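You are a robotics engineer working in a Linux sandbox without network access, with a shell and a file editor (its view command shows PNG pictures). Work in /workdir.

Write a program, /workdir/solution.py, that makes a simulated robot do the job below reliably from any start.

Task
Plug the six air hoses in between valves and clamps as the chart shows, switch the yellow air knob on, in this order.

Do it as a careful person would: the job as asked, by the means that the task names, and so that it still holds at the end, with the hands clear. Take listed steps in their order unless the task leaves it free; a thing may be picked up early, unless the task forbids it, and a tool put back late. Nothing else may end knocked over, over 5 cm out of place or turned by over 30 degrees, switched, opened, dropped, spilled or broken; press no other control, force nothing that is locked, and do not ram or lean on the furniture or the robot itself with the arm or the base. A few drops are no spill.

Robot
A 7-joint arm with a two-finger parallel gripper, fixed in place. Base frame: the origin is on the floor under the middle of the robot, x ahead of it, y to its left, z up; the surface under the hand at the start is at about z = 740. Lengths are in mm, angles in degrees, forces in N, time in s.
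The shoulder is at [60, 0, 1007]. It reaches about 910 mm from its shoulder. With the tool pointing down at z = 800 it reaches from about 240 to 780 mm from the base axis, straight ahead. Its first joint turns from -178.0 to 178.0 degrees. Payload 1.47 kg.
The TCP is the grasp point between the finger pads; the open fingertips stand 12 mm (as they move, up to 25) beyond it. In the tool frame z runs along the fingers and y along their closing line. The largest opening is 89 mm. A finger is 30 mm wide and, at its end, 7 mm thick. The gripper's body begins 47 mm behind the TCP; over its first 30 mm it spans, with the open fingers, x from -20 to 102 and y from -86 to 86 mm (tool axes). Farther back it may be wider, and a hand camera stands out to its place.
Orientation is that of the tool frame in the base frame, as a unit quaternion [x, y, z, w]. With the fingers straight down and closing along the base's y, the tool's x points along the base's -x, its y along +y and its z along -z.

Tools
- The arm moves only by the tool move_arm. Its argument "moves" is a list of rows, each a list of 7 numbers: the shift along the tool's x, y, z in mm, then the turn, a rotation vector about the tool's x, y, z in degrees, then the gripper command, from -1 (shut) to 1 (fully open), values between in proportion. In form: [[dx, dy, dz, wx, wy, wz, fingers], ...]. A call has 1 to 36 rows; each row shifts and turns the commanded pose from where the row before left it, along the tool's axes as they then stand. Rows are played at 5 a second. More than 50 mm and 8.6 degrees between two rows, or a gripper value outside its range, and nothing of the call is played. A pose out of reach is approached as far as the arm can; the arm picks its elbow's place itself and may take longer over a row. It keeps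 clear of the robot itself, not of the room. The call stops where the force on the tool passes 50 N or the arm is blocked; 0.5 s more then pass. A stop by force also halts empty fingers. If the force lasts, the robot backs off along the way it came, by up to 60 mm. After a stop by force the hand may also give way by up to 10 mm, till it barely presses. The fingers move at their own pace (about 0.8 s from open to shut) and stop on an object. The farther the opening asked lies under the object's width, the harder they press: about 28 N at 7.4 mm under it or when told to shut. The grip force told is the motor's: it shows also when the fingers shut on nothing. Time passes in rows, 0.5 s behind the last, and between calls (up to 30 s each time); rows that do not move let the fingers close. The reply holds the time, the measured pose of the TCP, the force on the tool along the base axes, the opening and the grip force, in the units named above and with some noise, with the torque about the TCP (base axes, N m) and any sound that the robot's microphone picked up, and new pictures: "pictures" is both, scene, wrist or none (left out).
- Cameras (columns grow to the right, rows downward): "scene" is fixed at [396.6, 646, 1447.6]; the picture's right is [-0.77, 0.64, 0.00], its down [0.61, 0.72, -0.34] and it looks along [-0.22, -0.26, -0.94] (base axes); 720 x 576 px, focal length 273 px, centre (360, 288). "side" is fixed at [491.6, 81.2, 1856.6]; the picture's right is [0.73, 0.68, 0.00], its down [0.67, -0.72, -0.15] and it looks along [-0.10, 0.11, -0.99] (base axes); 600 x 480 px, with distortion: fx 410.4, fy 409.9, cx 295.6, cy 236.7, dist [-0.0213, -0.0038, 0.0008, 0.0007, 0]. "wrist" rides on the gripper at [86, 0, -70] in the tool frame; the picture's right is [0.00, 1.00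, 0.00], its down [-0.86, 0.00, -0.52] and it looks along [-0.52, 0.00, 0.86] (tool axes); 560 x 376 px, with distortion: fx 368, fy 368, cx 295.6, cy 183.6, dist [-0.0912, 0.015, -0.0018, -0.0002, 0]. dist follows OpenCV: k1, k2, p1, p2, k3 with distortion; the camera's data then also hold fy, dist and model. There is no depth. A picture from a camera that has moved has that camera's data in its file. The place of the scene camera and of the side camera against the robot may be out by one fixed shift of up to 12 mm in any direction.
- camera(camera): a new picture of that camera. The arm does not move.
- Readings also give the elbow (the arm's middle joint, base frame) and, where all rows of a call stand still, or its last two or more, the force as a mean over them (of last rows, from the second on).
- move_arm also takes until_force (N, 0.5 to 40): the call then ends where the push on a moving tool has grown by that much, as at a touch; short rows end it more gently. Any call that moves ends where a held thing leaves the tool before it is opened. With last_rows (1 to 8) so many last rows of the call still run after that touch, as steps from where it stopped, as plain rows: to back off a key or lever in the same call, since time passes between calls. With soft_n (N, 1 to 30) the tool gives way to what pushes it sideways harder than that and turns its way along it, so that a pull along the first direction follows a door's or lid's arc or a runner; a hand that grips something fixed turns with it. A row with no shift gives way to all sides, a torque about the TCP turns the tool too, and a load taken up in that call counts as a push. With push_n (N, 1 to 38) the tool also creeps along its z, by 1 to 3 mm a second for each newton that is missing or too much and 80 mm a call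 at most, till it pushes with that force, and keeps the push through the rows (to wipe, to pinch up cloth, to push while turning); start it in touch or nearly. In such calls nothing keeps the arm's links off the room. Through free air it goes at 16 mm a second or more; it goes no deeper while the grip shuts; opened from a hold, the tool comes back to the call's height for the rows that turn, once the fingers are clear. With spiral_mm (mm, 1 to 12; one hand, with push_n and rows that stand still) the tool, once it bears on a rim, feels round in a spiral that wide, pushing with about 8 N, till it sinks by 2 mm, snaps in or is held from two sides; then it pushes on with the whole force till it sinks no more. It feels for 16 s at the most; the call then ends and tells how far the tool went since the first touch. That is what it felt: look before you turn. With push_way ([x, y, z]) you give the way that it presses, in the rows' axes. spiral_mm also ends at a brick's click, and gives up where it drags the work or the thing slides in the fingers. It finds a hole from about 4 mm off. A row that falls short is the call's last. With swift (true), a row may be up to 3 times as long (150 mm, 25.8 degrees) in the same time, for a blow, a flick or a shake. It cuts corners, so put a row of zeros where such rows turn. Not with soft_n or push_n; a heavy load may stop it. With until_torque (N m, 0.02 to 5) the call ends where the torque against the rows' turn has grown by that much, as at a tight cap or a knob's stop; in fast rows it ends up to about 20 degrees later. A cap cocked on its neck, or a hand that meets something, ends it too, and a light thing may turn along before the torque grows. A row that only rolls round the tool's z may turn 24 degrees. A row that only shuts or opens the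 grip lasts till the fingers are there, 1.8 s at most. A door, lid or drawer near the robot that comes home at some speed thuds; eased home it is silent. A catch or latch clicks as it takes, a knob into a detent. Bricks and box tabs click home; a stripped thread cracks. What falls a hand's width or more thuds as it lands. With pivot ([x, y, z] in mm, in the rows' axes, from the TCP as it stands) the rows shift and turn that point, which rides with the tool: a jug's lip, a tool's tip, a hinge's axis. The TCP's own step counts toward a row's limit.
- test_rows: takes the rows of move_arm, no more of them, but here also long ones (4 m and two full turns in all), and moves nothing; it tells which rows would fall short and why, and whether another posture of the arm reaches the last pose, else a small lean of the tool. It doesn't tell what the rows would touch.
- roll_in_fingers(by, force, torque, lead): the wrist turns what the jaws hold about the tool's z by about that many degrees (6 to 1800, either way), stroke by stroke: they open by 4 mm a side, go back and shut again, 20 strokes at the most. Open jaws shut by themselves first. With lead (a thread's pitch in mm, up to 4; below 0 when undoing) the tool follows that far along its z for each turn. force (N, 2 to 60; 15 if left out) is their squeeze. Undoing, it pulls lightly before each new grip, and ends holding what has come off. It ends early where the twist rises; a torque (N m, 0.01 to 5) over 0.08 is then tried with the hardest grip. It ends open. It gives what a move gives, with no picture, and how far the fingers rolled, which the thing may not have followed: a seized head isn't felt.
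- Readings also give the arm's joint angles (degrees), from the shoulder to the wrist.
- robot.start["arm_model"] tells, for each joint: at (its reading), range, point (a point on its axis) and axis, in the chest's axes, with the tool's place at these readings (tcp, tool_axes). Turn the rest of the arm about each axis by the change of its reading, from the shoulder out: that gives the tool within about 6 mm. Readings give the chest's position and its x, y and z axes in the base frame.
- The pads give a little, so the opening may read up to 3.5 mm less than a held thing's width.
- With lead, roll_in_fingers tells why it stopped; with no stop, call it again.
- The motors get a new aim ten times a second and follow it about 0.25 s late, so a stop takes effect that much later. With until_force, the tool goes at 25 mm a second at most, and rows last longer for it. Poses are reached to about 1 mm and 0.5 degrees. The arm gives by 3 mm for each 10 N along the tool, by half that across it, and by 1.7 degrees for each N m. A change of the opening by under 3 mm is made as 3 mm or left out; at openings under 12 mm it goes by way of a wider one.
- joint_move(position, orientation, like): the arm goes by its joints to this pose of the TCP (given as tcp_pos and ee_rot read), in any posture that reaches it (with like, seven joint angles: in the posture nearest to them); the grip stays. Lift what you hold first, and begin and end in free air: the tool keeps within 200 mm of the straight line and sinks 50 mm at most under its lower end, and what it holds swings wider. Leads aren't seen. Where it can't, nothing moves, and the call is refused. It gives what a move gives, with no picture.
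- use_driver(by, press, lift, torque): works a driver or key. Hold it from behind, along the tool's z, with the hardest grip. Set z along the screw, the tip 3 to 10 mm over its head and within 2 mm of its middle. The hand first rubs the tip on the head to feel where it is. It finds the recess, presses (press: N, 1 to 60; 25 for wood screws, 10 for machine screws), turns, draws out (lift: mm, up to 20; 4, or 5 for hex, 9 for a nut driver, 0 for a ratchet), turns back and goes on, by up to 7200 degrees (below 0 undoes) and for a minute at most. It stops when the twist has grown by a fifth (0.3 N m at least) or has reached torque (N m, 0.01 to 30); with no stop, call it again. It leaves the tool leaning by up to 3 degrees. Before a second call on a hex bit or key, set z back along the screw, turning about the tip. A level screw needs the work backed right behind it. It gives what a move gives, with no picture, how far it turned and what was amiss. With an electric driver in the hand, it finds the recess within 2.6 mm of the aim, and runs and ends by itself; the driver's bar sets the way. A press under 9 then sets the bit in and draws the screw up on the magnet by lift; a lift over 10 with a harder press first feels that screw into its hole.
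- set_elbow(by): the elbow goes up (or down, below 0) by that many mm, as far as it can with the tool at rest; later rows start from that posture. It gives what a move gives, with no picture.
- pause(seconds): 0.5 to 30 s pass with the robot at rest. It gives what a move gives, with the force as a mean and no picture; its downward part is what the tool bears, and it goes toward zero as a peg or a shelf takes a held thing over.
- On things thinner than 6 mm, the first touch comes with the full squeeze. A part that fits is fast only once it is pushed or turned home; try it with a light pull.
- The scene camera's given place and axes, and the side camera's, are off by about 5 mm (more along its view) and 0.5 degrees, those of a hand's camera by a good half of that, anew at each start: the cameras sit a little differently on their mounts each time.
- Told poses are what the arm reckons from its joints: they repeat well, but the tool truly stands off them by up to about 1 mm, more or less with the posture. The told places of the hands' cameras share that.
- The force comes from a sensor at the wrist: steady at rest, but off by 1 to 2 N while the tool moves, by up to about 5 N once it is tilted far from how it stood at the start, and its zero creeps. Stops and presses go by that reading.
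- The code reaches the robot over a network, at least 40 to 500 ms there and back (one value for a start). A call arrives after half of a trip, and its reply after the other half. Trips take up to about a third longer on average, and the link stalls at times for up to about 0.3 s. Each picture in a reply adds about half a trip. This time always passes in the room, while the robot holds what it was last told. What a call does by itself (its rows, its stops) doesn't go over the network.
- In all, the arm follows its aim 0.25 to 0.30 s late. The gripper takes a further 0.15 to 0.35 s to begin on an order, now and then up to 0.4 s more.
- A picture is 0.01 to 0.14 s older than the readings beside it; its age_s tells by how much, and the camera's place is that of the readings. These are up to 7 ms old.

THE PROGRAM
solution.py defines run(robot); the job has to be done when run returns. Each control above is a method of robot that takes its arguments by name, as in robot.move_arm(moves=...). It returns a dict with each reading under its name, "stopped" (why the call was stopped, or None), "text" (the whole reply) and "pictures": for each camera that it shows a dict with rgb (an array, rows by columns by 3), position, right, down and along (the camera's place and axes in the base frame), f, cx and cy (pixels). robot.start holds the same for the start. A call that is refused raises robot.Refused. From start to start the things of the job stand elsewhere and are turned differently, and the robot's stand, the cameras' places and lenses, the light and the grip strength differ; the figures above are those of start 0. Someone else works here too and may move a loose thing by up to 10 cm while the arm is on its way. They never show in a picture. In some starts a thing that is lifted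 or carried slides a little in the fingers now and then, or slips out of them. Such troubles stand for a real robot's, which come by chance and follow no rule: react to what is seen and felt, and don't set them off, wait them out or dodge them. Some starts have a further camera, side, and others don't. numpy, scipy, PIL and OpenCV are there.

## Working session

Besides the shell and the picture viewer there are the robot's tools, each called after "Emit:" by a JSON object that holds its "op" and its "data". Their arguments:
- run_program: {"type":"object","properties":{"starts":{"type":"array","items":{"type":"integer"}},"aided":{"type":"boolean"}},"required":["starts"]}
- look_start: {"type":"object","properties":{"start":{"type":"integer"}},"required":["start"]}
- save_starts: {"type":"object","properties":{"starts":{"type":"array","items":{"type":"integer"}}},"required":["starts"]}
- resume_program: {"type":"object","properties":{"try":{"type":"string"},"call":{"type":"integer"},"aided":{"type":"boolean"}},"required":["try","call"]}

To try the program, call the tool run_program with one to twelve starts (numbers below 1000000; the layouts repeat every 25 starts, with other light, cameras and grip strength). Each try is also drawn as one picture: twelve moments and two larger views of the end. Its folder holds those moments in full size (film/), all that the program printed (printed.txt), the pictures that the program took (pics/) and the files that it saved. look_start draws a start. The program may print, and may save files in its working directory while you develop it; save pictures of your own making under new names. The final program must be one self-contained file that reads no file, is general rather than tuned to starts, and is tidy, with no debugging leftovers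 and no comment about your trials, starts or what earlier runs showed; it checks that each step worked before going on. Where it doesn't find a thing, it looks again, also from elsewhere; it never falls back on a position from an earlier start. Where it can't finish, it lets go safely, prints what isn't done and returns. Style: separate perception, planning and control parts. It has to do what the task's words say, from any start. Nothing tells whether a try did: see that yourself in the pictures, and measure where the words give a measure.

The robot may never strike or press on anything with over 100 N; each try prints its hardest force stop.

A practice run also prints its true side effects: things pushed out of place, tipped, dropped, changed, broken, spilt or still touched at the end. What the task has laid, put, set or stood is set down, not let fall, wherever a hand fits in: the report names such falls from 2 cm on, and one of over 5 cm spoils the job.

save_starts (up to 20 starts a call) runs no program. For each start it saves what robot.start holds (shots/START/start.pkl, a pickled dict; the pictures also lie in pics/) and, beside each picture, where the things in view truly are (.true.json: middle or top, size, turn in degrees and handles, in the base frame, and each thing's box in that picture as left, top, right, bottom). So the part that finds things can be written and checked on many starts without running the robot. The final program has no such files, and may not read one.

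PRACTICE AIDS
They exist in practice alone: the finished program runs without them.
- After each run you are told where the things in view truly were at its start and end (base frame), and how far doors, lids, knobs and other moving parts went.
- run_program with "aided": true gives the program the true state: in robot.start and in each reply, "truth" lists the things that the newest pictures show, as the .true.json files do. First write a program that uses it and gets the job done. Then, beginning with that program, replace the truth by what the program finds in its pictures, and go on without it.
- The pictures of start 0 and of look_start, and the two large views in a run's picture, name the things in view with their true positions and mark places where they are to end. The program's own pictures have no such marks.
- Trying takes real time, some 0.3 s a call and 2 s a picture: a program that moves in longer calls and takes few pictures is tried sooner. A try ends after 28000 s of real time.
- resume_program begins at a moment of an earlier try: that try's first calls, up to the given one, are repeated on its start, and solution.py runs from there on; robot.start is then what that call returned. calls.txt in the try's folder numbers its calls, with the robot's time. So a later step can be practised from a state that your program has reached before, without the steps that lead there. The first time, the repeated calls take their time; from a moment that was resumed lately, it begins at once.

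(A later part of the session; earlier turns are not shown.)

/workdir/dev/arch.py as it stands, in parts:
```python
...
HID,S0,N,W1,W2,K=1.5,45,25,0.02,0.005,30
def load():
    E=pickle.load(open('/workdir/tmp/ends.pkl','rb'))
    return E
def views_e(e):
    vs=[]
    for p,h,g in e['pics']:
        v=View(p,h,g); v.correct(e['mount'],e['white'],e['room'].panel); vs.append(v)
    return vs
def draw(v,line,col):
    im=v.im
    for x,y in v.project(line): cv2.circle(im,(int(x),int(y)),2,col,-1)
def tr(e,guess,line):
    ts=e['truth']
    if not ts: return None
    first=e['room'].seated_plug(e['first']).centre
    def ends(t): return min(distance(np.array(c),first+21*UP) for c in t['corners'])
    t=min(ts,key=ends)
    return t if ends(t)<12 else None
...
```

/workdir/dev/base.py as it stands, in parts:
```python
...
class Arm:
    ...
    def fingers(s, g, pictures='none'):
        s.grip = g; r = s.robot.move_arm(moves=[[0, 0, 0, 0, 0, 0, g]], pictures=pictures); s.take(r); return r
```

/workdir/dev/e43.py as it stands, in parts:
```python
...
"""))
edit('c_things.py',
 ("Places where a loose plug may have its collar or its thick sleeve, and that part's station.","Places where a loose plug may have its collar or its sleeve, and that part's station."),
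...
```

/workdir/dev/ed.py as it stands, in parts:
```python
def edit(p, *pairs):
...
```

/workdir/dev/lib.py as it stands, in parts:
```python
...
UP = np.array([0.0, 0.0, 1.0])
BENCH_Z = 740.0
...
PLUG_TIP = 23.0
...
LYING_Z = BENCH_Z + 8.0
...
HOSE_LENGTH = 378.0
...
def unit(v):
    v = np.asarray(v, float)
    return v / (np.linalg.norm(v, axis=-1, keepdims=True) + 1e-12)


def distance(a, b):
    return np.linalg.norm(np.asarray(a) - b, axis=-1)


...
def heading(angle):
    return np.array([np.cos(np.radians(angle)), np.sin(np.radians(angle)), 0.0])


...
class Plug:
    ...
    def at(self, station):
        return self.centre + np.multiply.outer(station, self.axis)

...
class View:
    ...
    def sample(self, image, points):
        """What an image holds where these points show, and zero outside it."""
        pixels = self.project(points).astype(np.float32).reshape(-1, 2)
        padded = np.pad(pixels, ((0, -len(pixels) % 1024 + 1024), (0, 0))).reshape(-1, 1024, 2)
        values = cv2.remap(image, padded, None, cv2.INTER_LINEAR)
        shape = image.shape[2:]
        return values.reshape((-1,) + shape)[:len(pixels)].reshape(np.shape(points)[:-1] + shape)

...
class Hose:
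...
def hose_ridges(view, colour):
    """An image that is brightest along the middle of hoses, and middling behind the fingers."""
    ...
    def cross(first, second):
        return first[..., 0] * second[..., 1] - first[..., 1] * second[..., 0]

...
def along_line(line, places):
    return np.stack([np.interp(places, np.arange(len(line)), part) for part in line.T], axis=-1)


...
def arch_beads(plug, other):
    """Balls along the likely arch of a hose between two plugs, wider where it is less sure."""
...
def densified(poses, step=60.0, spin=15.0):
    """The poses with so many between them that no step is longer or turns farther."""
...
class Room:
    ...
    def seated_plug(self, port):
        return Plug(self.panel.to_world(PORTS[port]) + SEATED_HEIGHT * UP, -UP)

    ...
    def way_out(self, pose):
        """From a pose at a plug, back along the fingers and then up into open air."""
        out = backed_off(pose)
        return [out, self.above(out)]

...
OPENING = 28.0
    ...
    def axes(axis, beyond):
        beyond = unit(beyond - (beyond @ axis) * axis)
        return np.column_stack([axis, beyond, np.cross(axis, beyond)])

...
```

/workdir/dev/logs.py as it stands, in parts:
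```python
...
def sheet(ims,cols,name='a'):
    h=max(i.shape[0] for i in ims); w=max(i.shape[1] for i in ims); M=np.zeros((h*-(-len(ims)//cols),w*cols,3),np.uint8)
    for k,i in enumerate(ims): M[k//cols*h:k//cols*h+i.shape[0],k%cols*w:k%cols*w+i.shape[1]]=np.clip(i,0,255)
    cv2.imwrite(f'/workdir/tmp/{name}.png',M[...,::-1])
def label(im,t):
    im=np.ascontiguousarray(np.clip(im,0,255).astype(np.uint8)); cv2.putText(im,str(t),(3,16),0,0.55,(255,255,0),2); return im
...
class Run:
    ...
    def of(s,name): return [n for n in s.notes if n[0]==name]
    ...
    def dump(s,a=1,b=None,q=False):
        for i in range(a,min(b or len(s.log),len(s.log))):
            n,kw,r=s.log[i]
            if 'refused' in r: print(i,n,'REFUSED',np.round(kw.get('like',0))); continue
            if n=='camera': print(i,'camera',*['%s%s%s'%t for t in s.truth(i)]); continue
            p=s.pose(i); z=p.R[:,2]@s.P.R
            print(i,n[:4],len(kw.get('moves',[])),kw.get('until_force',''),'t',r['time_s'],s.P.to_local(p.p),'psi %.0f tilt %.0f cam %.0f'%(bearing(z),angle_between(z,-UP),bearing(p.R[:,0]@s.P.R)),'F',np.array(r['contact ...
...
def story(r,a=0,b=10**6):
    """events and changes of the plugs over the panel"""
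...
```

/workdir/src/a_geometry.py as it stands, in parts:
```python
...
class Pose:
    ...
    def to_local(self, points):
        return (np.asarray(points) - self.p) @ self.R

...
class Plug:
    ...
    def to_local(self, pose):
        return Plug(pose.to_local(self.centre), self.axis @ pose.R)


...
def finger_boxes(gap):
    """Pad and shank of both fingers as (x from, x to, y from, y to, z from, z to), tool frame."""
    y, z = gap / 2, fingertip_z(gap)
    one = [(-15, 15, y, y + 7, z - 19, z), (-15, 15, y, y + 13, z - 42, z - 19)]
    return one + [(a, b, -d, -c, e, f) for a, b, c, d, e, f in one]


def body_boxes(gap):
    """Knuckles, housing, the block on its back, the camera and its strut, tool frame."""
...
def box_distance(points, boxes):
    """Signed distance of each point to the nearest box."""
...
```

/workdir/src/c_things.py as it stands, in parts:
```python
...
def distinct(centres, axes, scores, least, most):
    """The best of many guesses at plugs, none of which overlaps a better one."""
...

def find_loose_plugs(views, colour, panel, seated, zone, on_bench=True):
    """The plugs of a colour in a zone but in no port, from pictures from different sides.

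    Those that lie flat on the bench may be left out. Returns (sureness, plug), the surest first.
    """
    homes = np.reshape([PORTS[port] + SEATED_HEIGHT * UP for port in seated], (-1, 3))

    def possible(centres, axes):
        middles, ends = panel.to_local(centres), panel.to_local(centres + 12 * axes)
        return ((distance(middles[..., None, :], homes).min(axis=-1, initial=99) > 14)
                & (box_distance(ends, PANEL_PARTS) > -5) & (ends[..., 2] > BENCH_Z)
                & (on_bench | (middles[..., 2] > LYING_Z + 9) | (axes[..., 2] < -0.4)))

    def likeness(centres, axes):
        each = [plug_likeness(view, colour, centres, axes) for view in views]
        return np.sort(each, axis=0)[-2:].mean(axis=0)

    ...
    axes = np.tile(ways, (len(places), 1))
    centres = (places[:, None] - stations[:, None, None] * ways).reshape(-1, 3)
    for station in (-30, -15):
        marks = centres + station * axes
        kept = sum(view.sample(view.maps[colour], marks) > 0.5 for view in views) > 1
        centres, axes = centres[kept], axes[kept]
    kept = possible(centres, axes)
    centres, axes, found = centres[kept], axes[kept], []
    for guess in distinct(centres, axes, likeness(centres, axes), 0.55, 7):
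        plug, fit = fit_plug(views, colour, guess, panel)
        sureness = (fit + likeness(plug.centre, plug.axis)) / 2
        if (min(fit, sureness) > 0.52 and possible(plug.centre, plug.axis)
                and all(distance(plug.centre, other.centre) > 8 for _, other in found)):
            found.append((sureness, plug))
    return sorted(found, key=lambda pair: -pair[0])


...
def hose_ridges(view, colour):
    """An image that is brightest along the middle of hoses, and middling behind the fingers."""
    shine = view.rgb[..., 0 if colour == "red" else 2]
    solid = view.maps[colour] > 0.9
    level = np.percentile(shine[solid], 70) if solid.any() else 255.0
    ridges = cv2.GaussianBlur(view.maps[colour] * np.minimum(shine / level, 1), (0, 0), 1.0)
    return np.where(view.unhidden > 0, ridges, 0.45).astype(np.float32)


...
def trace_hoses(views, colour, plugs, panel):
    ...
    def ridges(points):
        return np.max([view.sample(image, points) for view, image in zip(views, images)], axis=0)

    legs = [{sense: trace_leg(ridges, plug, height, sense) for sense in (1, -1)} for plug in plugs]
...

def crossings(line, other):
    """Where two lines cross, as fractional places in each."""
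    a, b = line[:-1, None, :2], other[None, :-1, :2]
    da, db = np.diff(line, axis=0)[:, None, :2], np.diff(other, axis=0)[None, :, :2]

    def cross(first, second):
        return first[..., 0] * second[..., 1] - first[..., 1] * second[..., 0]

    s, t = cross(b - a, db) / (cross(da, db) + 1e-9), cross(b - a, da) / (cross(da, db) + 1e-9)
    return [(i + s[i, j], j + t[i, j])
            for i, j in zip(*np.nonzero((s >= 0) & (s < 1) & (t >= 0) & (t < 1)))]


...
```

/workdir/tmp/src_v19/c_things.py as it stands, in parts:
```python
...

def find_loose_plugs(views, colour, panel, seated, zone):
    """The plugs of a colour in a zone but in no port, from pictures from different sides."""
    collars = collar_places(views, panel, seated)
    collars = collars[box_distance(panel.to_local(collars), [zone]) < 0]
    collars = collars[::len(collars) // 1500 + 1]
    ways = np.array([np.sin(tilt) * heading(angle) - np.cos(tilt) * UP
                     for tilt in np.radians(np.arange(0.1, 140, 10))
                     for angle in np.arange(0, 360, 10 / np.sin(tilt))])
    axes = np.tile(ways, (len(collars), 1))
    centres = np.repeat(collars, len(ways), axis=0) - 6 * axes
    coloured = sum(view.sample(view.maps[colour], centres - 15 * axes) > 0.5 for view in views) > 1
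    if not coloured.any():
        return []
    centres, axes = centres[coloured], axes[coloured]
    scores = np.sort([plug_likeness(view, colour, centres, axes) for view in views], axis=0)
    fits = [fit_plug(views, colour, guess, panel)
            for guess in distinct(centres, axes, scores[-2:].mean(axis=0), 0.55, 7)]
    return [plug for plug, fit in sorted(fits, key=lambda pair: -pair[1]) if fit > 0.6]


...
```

View /workdir/tmp/a.png

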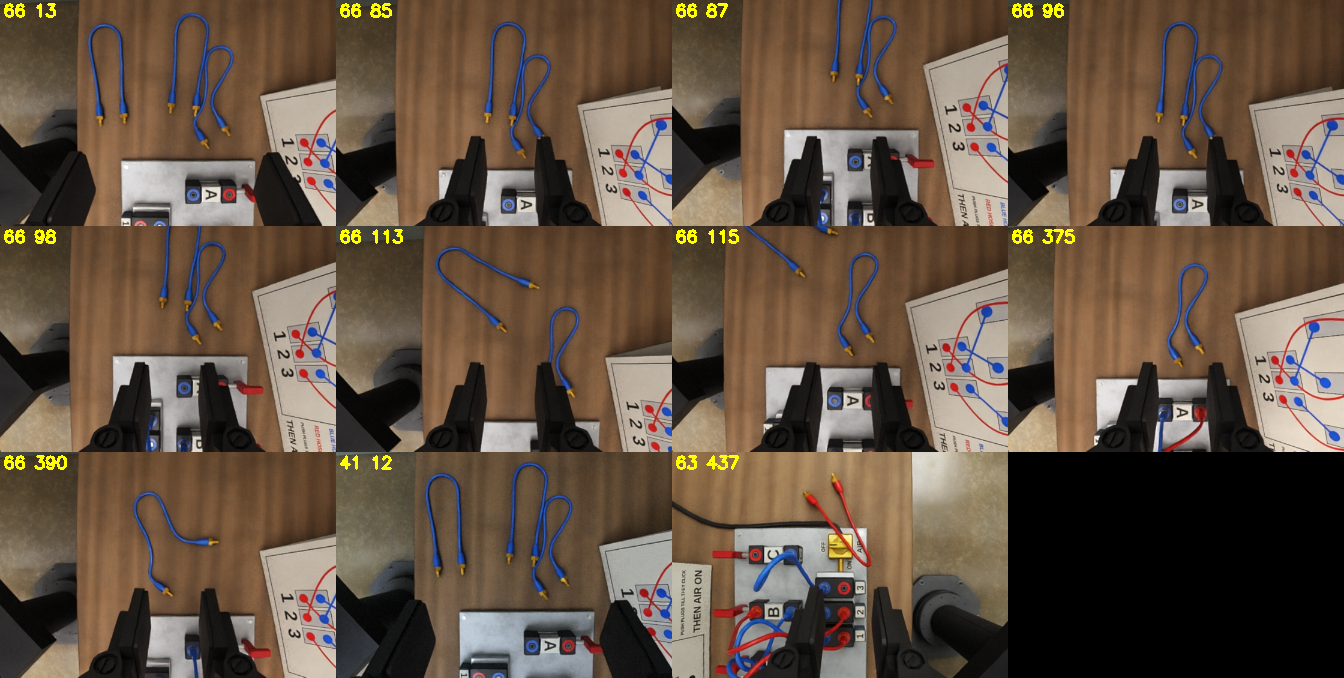

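```bash
cd /workdir/dev; cat > arch2.py <<'EOF'
from arch import *
import os
PAR=dict(BEND=3.0,PRI=0.004,JOIN=0.25,KINK=4.0,BEAM=400,HID=0.45,CELL=3.0)
for k in PAR:
    if k in os.environ: PAR[k]=float(os.environ[k])
globals().update(PAR)
def trace_strand(worth, plug, guess):
    """Likely courses of a hose through the air, from a plug along a guess: (scores, lines)."""
    step = HOSE_LENGTH / 2 / (len(guess) - 1)
    lines, scores = plug.at(np.array([[step, 0]]) - PLUG_TIP), np.zeros(1)
    bends = np.array([(0, 0, 0)] + [size * heading(angle) for size in (0.08, 0.17, 0.3, 0.48) for angle in range(0, 360, 36)])
    for expected in guess[1:]:
        ways = unit(lines[:, -1] - lines[:, -2])
        aside = unit(np.cross(ways, [0.6, 0.5, 0.3]))
        onward = unit(ways[:, None] + bends @ np.stack([aside, np.cross(ways, aside), ways], axis=1))
        places = lines[:, None, -1] + step * onward
        total = (scores[:, None] + worth(places) - BEND * (bends ** 2).sum(axis=1) - PRI * distance(places, expected)).ravel()
        order = np.argsort(-total)[:6000]
        places, onward = places.reshape(-1, 3), onward.reshape(-1, 3)
        cells = np.round(np.hstack([places[order] / CELL, onward[order] * 4])) @ 1e3 ** np.array([4,3,2,1,.67,.33])
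        best = order[np.sort(np.unique(cells, return_index=True)[1])[:int(BEAM)]]
        lines, scores = np.concatenate([lines[best // len(bends)], places[best, None]], axis=1), total[best]
    return scores, lines[:, 1:]

def trace_arch(views, colour, plug, other, guess):
    images = [np.where(view.unhidden>0,hose_ridges(view, colour) - HID,0).astype(np.float32) for view in views]
    def worth(points):
        return sum(view.sample(image, points) for view, image in zip(views, images))
    (scores, lines), (other_scores, other_lines) = trace_strand(worth, plug, guess[:21]), trace_strand(worth, other, guess[:19:-1])
    ways, other_ways = (unit(each[:, -1] - each[:, -2]) for each in (lines, other_lines))
    total = (scores[:, None] + other_scores - JOIN * distance(lines[:, None, -1], other_lines[:, -1]) - KINK * ways @ other_ways.T)
    a, b = np.unravel_index(total.argmax(), total.shape)
    return np.vstack([lines[a], other_lines[b, -2::-1]]), total[a,b], distance(lines[a,-1],other_lines[b,-1])
if __name__=='__main__':
    import time,sys
    E=load(); ims=[]; errs=[]
    for e in E:
        vs=views_e(e); first=e['room'].seated_plug(e['first']); guess=arch_beads(first,e['plug'])[:,:3]
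        t0=time.time(); line,sc,gap=trace_arch(vs,e['first'][1],first,e['plug'],guess); dt=time.time()-t0
        t=tr(e,guess,line)
        e['line']=line
        if t:
            def err(l): return distance(l.mean(0),np.array(t['centre'])), l[:,2].max()+3-t['top_z']
            errs.append([*err(guess),*err(line),distance(line,guess).max(),sc,gap])
            if len(sys.argv)>1 and errs[-1][2]>10: print(e['name'],e['call'],np.array(errs[-1]),e['res'][:30])
    errs=np.array(errs); print(len(errs),dt,(errs[:,2]>10).sum()); print(np.percentile(np.abs(errs),[50,75,90,97],axis=0))
    pickle.dump([e['line'] for e in E],open('/workdir/tmp/lines.pkl','wb'))
EOF
python3 arch2.py v
```

```text
034_start25 142 [15.7 12.9 14.9  6.9 76.4 -9.3 82.7] ok
034_start26 378 [ 14.9  17.6  36.3   6.1 133.8 -19.4 160.1] ok
034_start38 349 [17.6 16.4 28.5 -3.5 68.4  4.7 46.8] ok
037_start40 153 [16.3 16.1 15.3  3.9 29.1 15.2 10.1] ok
037_start44 134 [16.  13.8 17.7  0.3 65.5 -1.7 59.8] ok
037_start47 128 [14.5 14.1 10.8  3.  47.6  7.3 37.3] ok
037_start49 127 [14.3 15.4 12.9  4.6 36.3 12.4 45.2] ok
037_start49 412 [ 17.5  17.4  31.9  30.  103.4 -13.2 132.8] ok
037_start56 188 [17.6 14.  22.9 -2.1 67.9  8.  61.8] ok
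038_start60 163 [14.8 15.9 15.6  3.3 81.5  3.4 75.7] ok
038_start61 130 [27.9 18.1 10.9 18.9 45.5  2.1 37.3] ok
038_start62 134 [15.1 13.9 20.8  2.3 77.9 -7.5 78.1] ok
038_start63 524 [ 87.5 -80.5  90.8  -0.5 222.4 -84.  326. ] the loose plug stands where it
038_start63 567 [ 16.3   8.7  11.2   3.8  56.7 -10.6  97.9] the loose plug stands where it
038_start63 622 [ 29.9  29.4  27.7  60.9 169.8 -51.8 256.9] the loose plug stands where it
038_start63 687 [ 89.1  66.7  67.4  28.4 163.  -29.4 219.4] the loose plug stands where it
038_start63 706 [ 76.2  75.9  91.9 131.7 173.8 -41.7 285.2] the loose plug stands where it
038_start63 746 [ 83.5  81.9  68.2  84.5 195.8 -46.4 282.9] the fingers met something
038_start64 128 [14.9 12.5 10.6 -0.7 39.  12.5 22.5] ok
038_start66 511 [ 72.5  61.2  48.1  70.8 123.5 -53.5 202.9] the fingers shut to 5 mm inste
038_start66 621 [ 79.1 105.8  24.5  57.5 142.6  -7.7 103.7] the plug did not go home
038_start69 157 [13.9 13.2 22.5 -2.  66.6  0.1 64. ] ok
038_start70 47 [14.6 14.7 11.3 13.9 32.8  6.1 36.8] ok
038_start70 385 [ 17.7  16.9  26.6   5.3 113.8 -16.  130.9] ok
038_start77 261 [ 14.8  14.8  31.5  -1.8 128.2 -19.3 138. ] ok
228 0.22205400466918945 25
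[[ 16.7  16.5   1.8   3.8  38.1  26.1   3.2]
 [ 17.9  17.5   2.4   4.6  39.8  31.5   4.9]
 [ 28.2  24.1  10.9   5.5 115.4  34.4  36.9]
 [ 78.1  95.   31.6  28.4 145.2  38.8 142.2]]
```

```bash
cd /workdir/dev; cat > arch3.py <<'EOF'
from arch import *
import os
PAR=dict(BEND=3.0,PRI=0.004,JOIN=0.4,KINK=4.0,BEAM=400,HID=0.45,CELL=3.0,DIR=4,REACH=36)
for k in PAR:
    if k in os.environ: PAR[k]=float(os.environ[k])
globals().update(PAR)
def trace_strand(worth, plug, guess):
    """Likely courses of a hose through the air, from a plug along a guess: (scores, lines)."""
    step = HOSE_LENGTH / (len(guess) - 1)
    lines, scores = plug.at(np.array([[step, 0]]) - PLUG_TIP), np.zeros(1)
    bends = np.array([(0, 0, 0)] + [size * heading(angle) for size in (0.08, 0.17, 0.3, 0.48) for angle in range(0, 360, 36)])
    out=[]
    for k,expected in enumerate(guess[1:int(REACH)+1],1):
        ways = unit(lines[:, -1] - lines[:, -2])
        aside = unit(np.cross(ways, [0.6, 0.5, 0.3]))
        onward = unit(ways[:, None] + bends @ np.stack([aside, np.cross(ways, aside), ways], axis=1))
        places = lines[:, None, -1] + step * onward
        total = (scores[:, None] + worth(places) - BEND * (bends ** 2).sum(axis=1) - PRI * distance(places, expected)
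                 -np.maximum(distance(places,guess[-1])-(HOSE_LENGTH-k*step),0)).ravel()
        order = np.argsort(-total)[:6000]
        places, onward = places.reshape(-1, 3), onward.reshape(-1, 3)
        cells = np.round(np.hstack([places[order] / CELL, onward[order] * DIR])) @ 1e3 ** np.array([4,3,2,1,.67,.33])
        best = order[np.sort(np.unique(cells, return_index=True)[1])[:int(BEAM)]]
        lines, scores = np.concatenate([lines[best // len(bends)], places[best, None]], axis=1), total[best]
        out.append((scores, lines[:, 1:]))
    return out
def join(leg,other):
    (scores, lines), (other_scores, other_lines) = leg,other
    ways, other_ways = (unit(each[:, -1] - each[:, -2]) for each in (lines, other_lines))
    total = (scores[:, None] + other_scores - JOIN * distance(lines[:, None, -1], other_lines[:, -1]) - KINK * ways @ other_ways.T)
    a, b = np.unravel_index(total.argmax(), total.shape)
    return total[a,b], np.vstack([lines[a], other_lines[b, -2::-1]]), distance(lines[a,-1],other_lines[b,-1])
def trace_arch(views, colour, plug, other, guess):
    images = [np.where(view.unhidden>0,hose_ridges(view, colour) - HID,0).astype(np.float32) for view in views]
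    def worth(points):
        return sum(view.sample(image, points) for view, image in zip(views, images))
    A,B = trace_strand(worth, plug, guess), trace_strand(worth, other, guess[::-1])
    n=len(guess)-1; R=int(REACH)
    sc,line,gap=max((join(A[k-1],B[n-k-1]) for k in range(n-R,R+1,4)),key=lambda j:j[0])
    return line,sc,gap
if __name__=='__main__':
    import time,sys
    E=load(); ims=[]; errs=[]
    for e in E:
        vs=views_e(e); first=e['room'].seated_plug(e['first']); guess=arch_beads(first,e['plug'])[:,:3]
        t0=time.time(); line,sc,gap=trace_arch(vs,e['first'][1],first,e['plug'],guess); dt=time.time()-t0
        t=tr(e,guess,line)
        e['line']=line; e['q']=sc,gap
        if t:
            def err(l): return distance(l.mean(0),np.array(t['centre'])), l[:,2].max()+3-t['top_z']
            errs.append([*err(guess),*err(line),distance(line,guess).max(),sc,gap])
            if len(sys.argv)>1 and (errs[-1][2]>10 or gap>12): print(e['name'],e['call'],np.array(errs[-1]),e['res'][:30])
    errs=np.array(errs); print(len(errs),dt,(errs[:,2]>10).sum()); print(np.percentile(np.abs(errs),[50,75,90,97],axis=0))
    pickle.dump([(e['line'],*e['q']) for e in E],open('/workdir/tmp/lines.pkl','wb'))
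EOF
python3 arch3.py v
```

```text
038_start63 524 [  87.5  -80.5   91.4   -3.1  222.4 -130.2  304.8] the loose plug stands where it
038_start63 622 [  29.9   29.4   14.9   49.4  106.9 -110.6  157.6] the loose plug stands where it
038_start63 687 [ 89.1  66.7  26.2   4.5 163.4 -19.8  35.9] the loose plug stands where it
038_start63 706 [ 76.2  75.9  20.8   9.5 155.1   4.   35. ] the loose plug stands where it
038_start63 746 [ 83.5  81.9   3.6   9.1 151.1  34.1  21. ] the fingers met something
228 0.48053407669067383 4
[[ 16.7  16.5   1.6   3.6  37.6  25.7   2.3]
 [ 17.9  17.5   2.1   4.2  39.3  31.2   3.3]
 [ 28.2  24.1   2.7   4.9  57.2  34.2   4.4]
 [ 78.1  95.    4.8   5.8 146.2  36.7   7.6]]
```

```bash
cd /workdir/dev; cat > t42.py <<'EOF'
from arch import *
import sys
E=load(); L=pickle.load(open('/workdir/tmp/lines.pkl','rb')); ims=[]
want=[a.split(':') for a in sys.argv[1:]]
for e,(line,sc,gap) in zip(E,L):
    if [e['name'][-2:],str(e['call'])] in want:
        guess=arch_beads(e['room'].seated_plug(e['first']),e['plug'])[:,:3]
        for v in views_e(e)[:4]:
            v.im=np.clip(v.rgb,0,255).astype(np.uint8).copy(); draw(v,guess,(255,255,255)); draw(v,line,(0,255,0))
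            ims.append(label(cv2.resize(v.im,None,fx=.7,fy=.7),e['name'][-2:]+' %d'%e['call']))
        while len(ims)%4: ims.append(ims[-1]*0)
sheet(ims,4)
EOF
python3 t42.py 63:622 63:606 63:524 66:444
```

```text
(no output)
```

View /workdir/tmp/a.png

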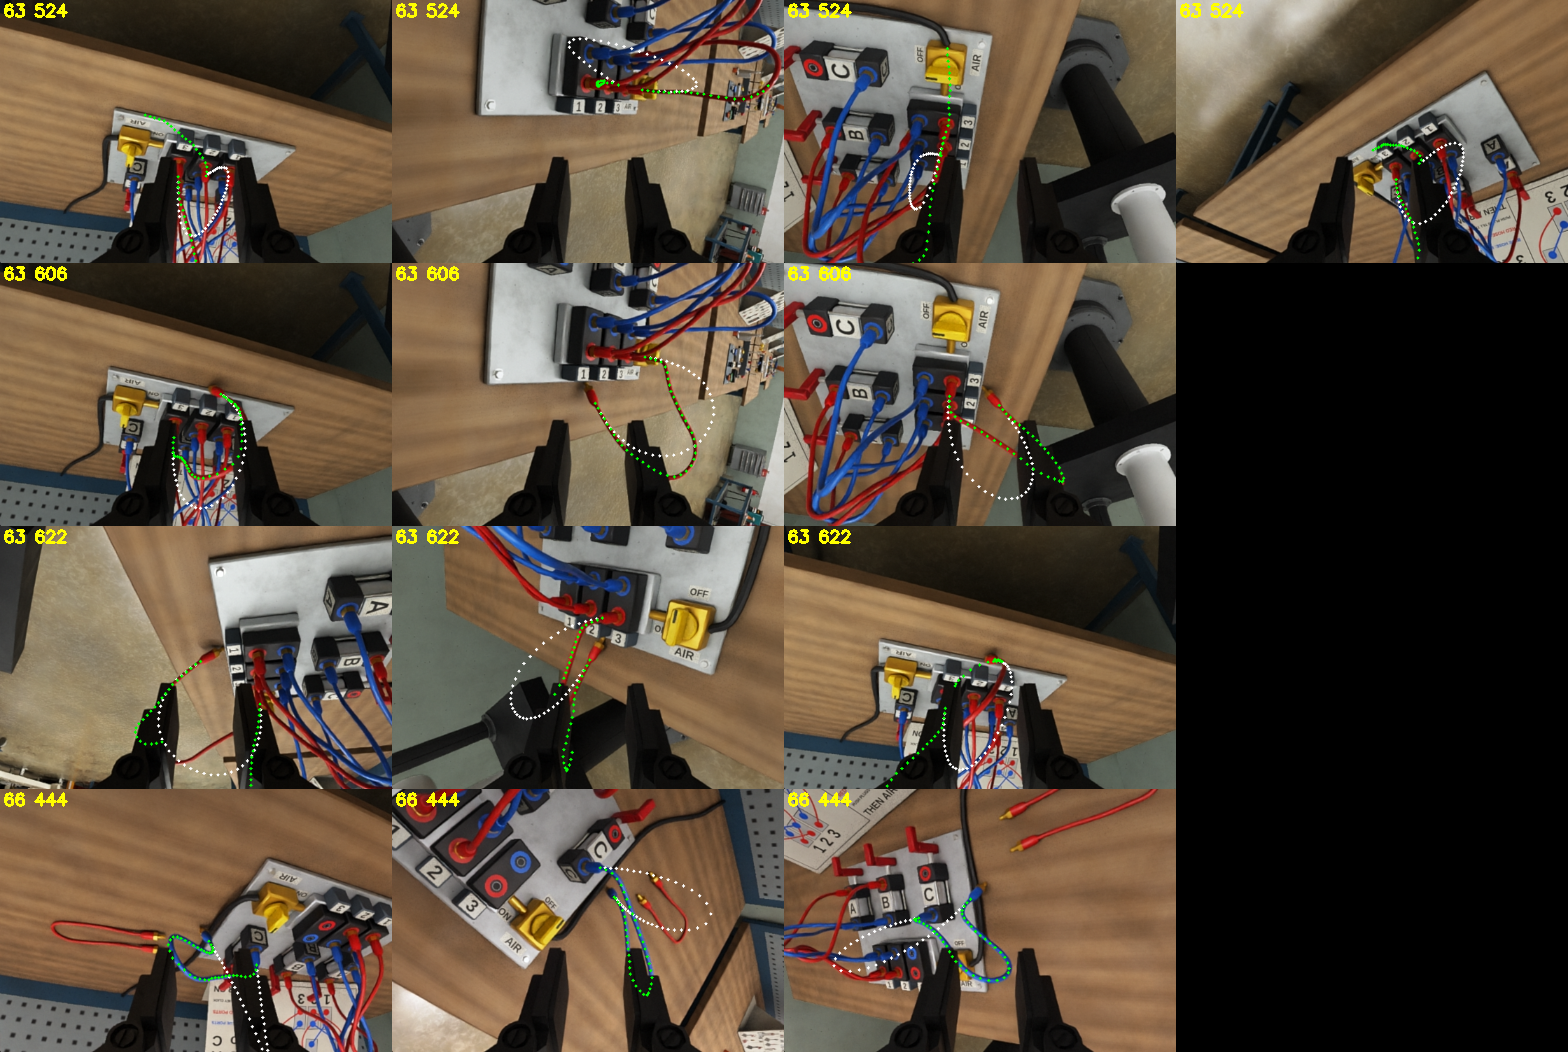

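```bash
cd /workdir/dev; cat > t43.py <<'EOF'
from arch import *
E=load(); L=pickle.load(open('/workdir/tmp/lines.pkl','rb')); rows=[]
for e,(line,sc,gap) in zip(E,L):
    if gap>12 or e['plan'] is None: continue
    room=e['room']; take=e['plan'].take
    way=densified([take,*room.way_out(take)],10)
    boxes=finger_boxes(OPENING)+body_boxes(OPENING)
    pts=along_line(line,np.arange(0,40.1,.5))
    D=np.array([box_distance(p.to_local(pts),boxes) for p in way])-3
    near,far=D[:,-24:].min(),D[:,:-24].min()
    bad=e['res']!='ok'
    rows.append((near,far,bad,e['moved']))
    if bad or min(near,far)<2: print(e['name'],e['call'],'near %.0f far %.0f moved %.1f'%(near,far,e['moved']),e['res'][:30])
rows=np.array(rows); print(np.percentile(rows[rows[:,2]==0],[3,10,25,50,75],axis=0))
EOF
python3 t43.py; sed -n 168,190p ../src/a_geometry.py
```

```text
034_start26 357 near 11 far 19 moved 1.2 the plug does not lie well in 
037_start41 55 near -21 far -25 moved 2.1 the fingers shut to 5 mm inste
037_start42 138 near 2 far 4 moved 1.1 ok
037_start43 288 near 4 far 0 moved 0.6 ok
037_start45 124 near 11 far 18 moved -1.0 the arm fell short
038_start61 130 near -0 far 1 moved 1.0 ok
038_start63 606 near 4 far -7 moved 4.8 the loose plug is not where it
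038_start63 666 near -4 far -15 moved 1.9 the loose plug is not where it
038_start66 433 near -21 far -30 moved 3.3 the loose plug is not where it
038_start66 444 near -19 far -17 moved 8.6 the fingers shut to 5 mm inste
038_start66 461 near -21 far -35 moved 5.1 the loose plug is not where it
038_start66 511 near -21 far -35 moved 2.8 the fingers shut to 5 mm inste
038_start66 528 near -17 far -15 moved 4.5 the fingers shut to 0 mm inste
038_start66 544 near -17 far -15 moved 1.8 the fingers shut to 5 mm inste
038_start66 595 near -21 far -29 moved 1.1 the loose plug is not where it
038_start66 608 near -22 far -40 moved 4.9 the loose plug is not where it
038_start66 621 near -14 far -14 moved 0.6 the plug did not go home
038_start66 710 near -19 far -25 moved 1.1 the loose plug is not where it
038_start66 723 near -17 far -22 moved 6.4 the loose plug is not where it
038_start66 780 near -21 far -16 moved 1.0 the fingers shut to 0 mm inste
038_start66 795 near -20 far -29 moved 2.1 the loose plug is not where it
038_start70 107 near 11 far 15 moved -1.0 the arm fell short
038_start70 118 near 11 far 19 moved -1.0 the arm fell short
038_start70 130 near 11 far 18 moved -1.0 the arm fell short
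038_start70 172 near 11 far 18 moved -1.0 the arm fell short
[[ 5.   5.1  0.   0.2]
 [ 8.4  7.5  0.   0.4]
 [10.7 12.3  0.   0.5]
 [11.  15.5  0.   0.8]
 [11.  19.6  0.   1. ]]


def fingertip_z(gap):
    return -30.0 + np.sqrt(55.0 ** 2 - (gap / 2 - 8.85) ** 2)


def finger_boxes(gap):
    """Pad and shank of both fingers as (x from, x to, y from, y to, z from, z to), tool frame."""
    y, z = gap / 2, fingertip_z(gap)
    one = [(-15, 15, y, y + 7, z - 19, z), (-15, 15, y, y + 13, z - 42, z - 19)]
    return one + [(a, b, -d, -c, e, f) for a, b, c, d, e, f in one]


def body_boxes(gap):
    """Knuckles, housing, the block on its back, the camera and its strut, tool frame."""
    y, z = gap / 2, fingertip_z(gap)
    return [(-15, 15, y, y + 28, -62, z - 42), (-15, 15, -y - 28, -y, -62, z - 42),
            (-12, 12, -y - 46, y + 46, -90, -45), (-24, 24, -48, 48, -85, -47),
            (-37, 37, -50, 50, -185, -85), (-59, -30, -22, 22, -127, -85),
            (74, 107, -21, 21, -100, -64), (35, 80, -7, 7, -130, -90)]


def box_distance(points, boxes):
```

```bash
cd /workdir/dev; python3 - <<'EOF'
from logs import *
r=Run('038_start70')
story(r,85,215)
r.dump(105,120,True)
r.dump(170,182,True)
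for n in r.of('plan_transfer')[1:6]:
    p=n[3]; print(n[1],p.cost,p.posture.round(),p.yaws)
EOF
```

```text
85 seat_plug Ablue b(33,112,848)2 b(-25,148,773)13 b(-32,48,799)0 b(33,0,797)1 | 86 b(32,112,821)3 b(-25,146,773)11 | 87 b(32,111,816)3 | 88 b(32,112,808)2 | 91 b(33,112,806)1 b(-23,147,773)7 | 92 b(33,112,803)1 | 94 b(33,112,801)1 | 95 b(33,112,797)0 snap | 99 plug_in_second | 109 recover !!the arm fell short | 111 plug_in_second | 121 recover !!the arm fell short | 123 plug_in_second | 133 recover !!the arm fell short | 135 replug grasp | 140 b(33,112,799)1 | 142 b(33,112,804)1 | 143 b(33,112,808)0 pop | 144 b(-100,142,1206)1 b(-162,183,1075)12 | 145 b(-24,134,1157)1 b(-48,167,1014)22 | 146 b(4,129,1036)1 b(-70,178,896)8 | 147 b(-61,171,902)11 | 148 b(32,112,846)1 b(-43,162,773)5 | 149 seat_plug Ablue b(-33,156,773)9 | 150 b(32,111,821)2 b(-33,154,773)6 | 151 b(31,113,815)2 | 152 b(32,113,808)4 | 155 b(32,113,806)3 | 156 b(33,112,803)1 b(-31,154,773)3 | 158 b(33,112,801)1 | 159 b(33,112,797)0 snap | 163 plug_in_second | 174 recover !!the arm fell short | 176 plug_in_second | 191 b(-32,1,849)1 | 192 seat_plug 2blue | 193 b(-32,0,821)3 | 194 b(-32,1,817)2 | 195 b(-32,1,810)2 | 196 b(-32,4,816)2 | 197 b(-32,4,813)2 | 198 b(-32,-1,816)2 | 199 b(-32,-1,812)3 | 200 b(-32,0,816)2 | 201 b(-32,1,810)3 | 204 b(-32,1,806)3 | 206 b(-32,0,803)0 | 207 b(-32,0,799)0 snap | 211 plug_in_first | 213 grasp | 
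105 join 0  t 245.1 [-198.9   83.9 1025.2] psi 20 tilt 11 cam -160 F [ 0.1  0.3 -0.1] gap 28.1   [-85 -66  26 148  35  94  89]
106 camera b[ 33. 112. 797.]0 b[-22. 146. 773.]5 b[-32.  48. 799.]0 b[ 33.   0. 797.]1
107 join 0  t 259.1 [ -82.4  117.2 1049. ] psi 26 tilt 44 cam -146 F [-0.2  0.2 -0.4] gap 28.1   [-82 -59  28 152  68  90  76]
108 move 9  t 261.5 [-81.8 117.2 880.5] psi 26 tilt 44 cam -146 F [-0.   0.3 -0.1] gap 28.1   [-82 -46  49 168  90  69  54]
109 move 1  t 262.6 [-81.8 117.1 880.7] psi 26 tilt 44 cam -146 F [ 0.1  0.1 -0.1] gap 28.1   [-82 -46  49 168  90  69  54]
110 move 12 6 t 271.1 [-106.3   61.2 1033.4] psi 26 tilt 44 cam -146 F [-0.   0.3 -0.2] gap 28.1   [-90 -50  26 150  63  89  66]
111 join 0  t 273.5 [-238.7   29.1  960. ] psi 59 tilt 54 cam 142 F [-0.1  0.4 -0.1] gap 28.1   [-110  -17   28  142   36  102  128]
112 camera b[ 33. 112. 797.]0 b[-22. 146. 773.]5 b[-32.  48. 799.]0 b[ 33.   0. 797.]1
113 join 0  t 276.4 [ 15.8 -75.2 984.2] psi 101 tilt 23 cam -80 F [-0.   0.5 -0.2] gap 28.1   [-87  35  64  86 -12  91  58]
114 camera b[ 33. 112. 797.]0 b[-22. 146. 773.]5 b[-32.  48. 799.]0 b[ 33.   0. 797.]1
115 join 0  t 278.5 [ 110.5  -29.7 1030.9] psi -111 tilt 6 cam -66 F [0.7 1.  0.3] gap 28.1   [-65  28  58  83 -30  84  60]
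116 join 0  t 280.4 [  43.7  336.  1008. ] psi -73 tilt 43 cam 2 F [-0.2  0.2 -0.3] gap 28.1   [-27  19  72 107 -54  95  60]
117 camera b[ 33. 112. 797.]0 b[-22. 146. 773.]5 b[-32.  48. 799.]0 b[ 33.   0. 797.]1
118 join 0  t 302.7 [-158.8   14.7 1109.8] psi -110 tilt 20 cam -122 F [ 0.2  0.3 -0.2] gap 28.1   [-94 -58  41 127  20  87  58]
119 join 0  t 304.7 [ -82.3  117.3 1048.8] psi 25 tilt 44 cam -146 F [ 0.2  0.1 -0.1] gap 28.1   [-82 -59  28 152  68  89  77]
170 join 0  t 481.2 [-194.5   90.  1025.3] psi 19 tilt 11 cam -160 F [-0.1  0.7  0. ] gap 28.5   [-87 -68  28 148  37  96  89]
171 camera b[ 33. 112. 797.]0 b[-31. 153. 773.]1 b[-32.  48. 799.]0 b[ 33.   0. 797.]1
172 join 0  t 495.6 [ -87.2  119.7 1050. ] psi 30 tilt 43 cam -150 F [-0.2  0.4  0.1] gap 28.5   [-90 -60  31 150  68  98  77]
173 move 9  t 498.5 [-86.5 120.4 869. ] psi 30 tilt 44 cam -150 F [-0.2  0.4  0.1] gap 28.5   [-85 -43  51 167  88  71  55]
174 move 1  t 499.5 [-86.3 120.4 869.3] psi 30 tilt 44 cam -150 F [-0.1  0.3 -0.1] gap 28.5   [-85 -43  51 167  88  71  55]
175 move 7 6 t 505.5 [-138.4   44.5  956.1] psi 30 tilt 44 cam -150 F [-0.   0.4 -0.2] gap 28.1   [-96 -42  31 157  63  85  56]
176 join 0  t 507.9 [-246.7   35.1  959.8] psi 59 tilt 54 cam 142 F [-0.2  0.4  0. ] gap 28.1   [-143  -31   55  141   41  113  115]
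177 camera b[ 33. 112. 797.]0 b[-31. 153. 773.]1 b[-32.  48. 799.]0 b[ 33.   0. 797.]1
178 join 0  t 510.1 [-192.4   34.5 1006. ] psi 106 tilt 42 cam -170 F [ 0.2  0.7 -0.4] gap 28.5   [-118  -16   60  121   22  110  107]
179 join 0  t 512.4 [ 81.5 -42.8 984.1] psi 120 tilt 23 cam -60 F [0.4 0.1 0.3] gap 28.5   [-63  44  55  66 -19 101  46]
180 camera b[ 33. 112. 797.]0 b[-31. 153. 773.]1 b[-32.  48. 799.]0 b[ 33.   0. 797.]1
181 join 0  t 514.5 [  48.4 -105.3 1067.5] psi 160 tilt 10 cam -74 F [-0.2  0.3 -0.2] gap 28.5   [-64  32  50  65 -24 102  53]
107 101.19543094717898 [-87. -61.  30. 152.  69.  93.  75.] (30, np.float64(89.99570835969769))
118 110.71830200400268 [-87. -62.  30. 152.  69.  93.  75.] (30, np.float64(89.99570835969769))
130 111.86818159024483 [-95. -66.  33. 152.  73. 101.  72.] (30, np.float64(74.99570835969772))
172 104.06845518773947 [-95. -63.  32. 150.  70. 102.  75.] (30, np.float64(74.99570835969774))
184 108.39677468193705 [-92. -47.  37. 141.  60.  96.  65.] (45, np.float64(89.99570835969772))
```

```bash
cd /workdir; cp -r src src_038; cd dev; cat ed.py; cat > e46.py <<'EOF'
from ed import edit
edit('c_things.py',
 ('''def find_loose_plugs(views, colour, panel, seated, zone, on_bench=True):
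    """The plugs of a colour in a zone but in no port, from pictures from different sides.

    Those that lie flat on the bench may be left out. Returns (sureness, plug), the surest first.
''','''def find_loose_plugs(views, colour, panel, seated, zone):
    """The plugs of a colour in a zone but in no port, from pictures from different sides.

    Returns (sureness, plug), the surest first.
'''),
 ('''(ends[..., 2] > BENCH_Z)
                & (on_bench | (middles[..., 2] > LYING_Z + 9) | (axes[..., 2] < -0.4)))''','''(ends[..., 2] > BENCH_Z))'''),
 ('''distinct(centres, axes, likeness(centres, axes), 0.55, 7)''','''distinct(centres, axes, likeness(centres, axes), 0.55, 10)'''),
 ('''    """An image that is brightest along the middle of hoses, and middling behind the fingers."""''',
  '''    """An image that is above zero along the middle of hoses, and zero behind the fingers."""'''),
 ('''    return np.where(view.unhidden > 0, ridges, 0.45).astype(np.float32)''',
  '''    return ((ridges - 0.45) * view.unhidden).astype(np.float32)'''),
 ('''        return np.max([view.sample(image, points) for view, image in zip(views, images)], axis=0)
''','''        return np.max([view.sample(image + 0.45, points) for view, image in zip(views, images)], axis=0)
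'''),
 ('''def crossings(line, other):''','''def trace_strand(ridges, plug, guess):
    """Likely courses of a hose through the air, from a plug on, near a guess at its whole line.

    Returns (scores, lines) for each number of steps.
    """
    step = HOSE_LENGTH / (len(guess) - 1)
    bends = np.array([0 * UP] + [size * heading(angle) for size in (0.08, 0.17, 0.3, 0.48)
                                 for angle in range(0, 360, 36)])
    strands, ways = [(np.zeros(1), plug.at(-PLUG_TIP)[None, None])], -plug.axis[None]
    for k, expected in enumerate(guess[1:], 1):
        scores, lines = strands[-1]
        aside = unit(np.cross(ways, [0.6, 0.5, 0.3]))
        onward = unit(ways[:, None] + bends @ np.stack([aside, np.cross(ways, aside), ways], 1))
        places = lines[:, None, -1] + step * onward
        total = (scores[:, None] + ridges(places) - 3 * (bends ** 2).sum(axis=1)
                 - 0.004 * distance(places, expected)
                 - np.maximum(distance(places, guess[-1]) + k * step - HOSE_LENGTH, 0)).ravel()
        order = np.argsort(-total)[:6000]
        places, onward = places.reshape(-1, 3), onward.reshape(-1, 3)
        cells = np.round(np.hstack([places[order] / 3, onward[order] * 4]))
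        best = order[np.sort(np.unique(cells, axis=0, return_index=True)[1])[:400]]
        lines = np.concatenate([lines[best // len(bends)], places[best, None]], axis=1)
        strands.append((total[best], lines))
        ways = onward[best]
    return strands


def join_strands(strand, other):
    """The best line from two sets of strands that meet: (score, line, gap between them)."""
    (worth, lines), (other_worth, other_lines) = strand, other
    ways, other_ways = (unit(each[:, -1] - each[:, -2]) for each in (lines, other_lines))
    apart = distance(lines[:, None, -1], other_lines[:, -1])
    total = worth[:, None] + other_worth - 0.4 * apart - 4 * ways @ other_ways.T
    a, b = np.unravel_index(total.argmax(), total.shape)
    return total[a, b], np.vstack([lines[a], other_lines[b, -2::-1]]), apart[a, b]


def trace_arch(views, colour, plug, other, guess):
    """The middle line of the hose between two plugs, from a guess at it; None if none shows."""
    images = [hose_ridges(view, colour) for view in views]

    def ridges(points):
        return sum(view.sample(image, points) for view, image in zip(views, images))

    pairs = zip(trace_strand(ridges, plug, guess), trace_strand(ridges, other, guess[::-1])[::-1])
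    score, line, gap = max((join_strands(*pair) for pair in list(pairs)[4:-1:4]),
                           key=lambda join: join[0])
    return line if gap < 15 and score > 0 else None


def crossings(line, other):'''))
EOF
python3 e46.py; grep -n "hose_ridges" -A4 ../src/c_things.py | sed -n 1,40p
```

```text
def edit(p, *pairs):
    p='/workdir/src/'+p if '/' not in p else p
    s=open(p).read()
    for a,b in pairs:
        if isinstance(a,tuple):
            i=s.index(a[0]); j=s.index(a[1],i) if a[1] else len(s); s=s[:i]+b+s[j:]
        else:
            assert s.count(a)==1,(p,a,s.count(a)); s=s.replace(a,b)
    open(p,'w').write(s)
265:def hose_ridges(view, colour):
266-    """An image that is above zero along the middle of hoses, and zero behind the fingers."""
267-    shine = view.rgb[..., 0 if colour == "red" else 2]
268-    solid = view.maps[colour] > 0.9
269-    level = np.percentile(shine[solid], 70) if solid.any() else 255.0
--
310:    images, height = [hose_ridges(view, colour) for view in views], panel.p[2] + BENCH_Z + 4
311-
312-    def ridges(points):
313-        return np.max([view.sample(image + 0.45, points) for view, image in zip(views, images)], axis=0)
314-
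--
365:    images = [hose_ridges(view, colour) for view in views]
366-
367-    def ridges(points):
368-        return sum(view.sample(image, points) for view, image in zip(views, images))
369-
```

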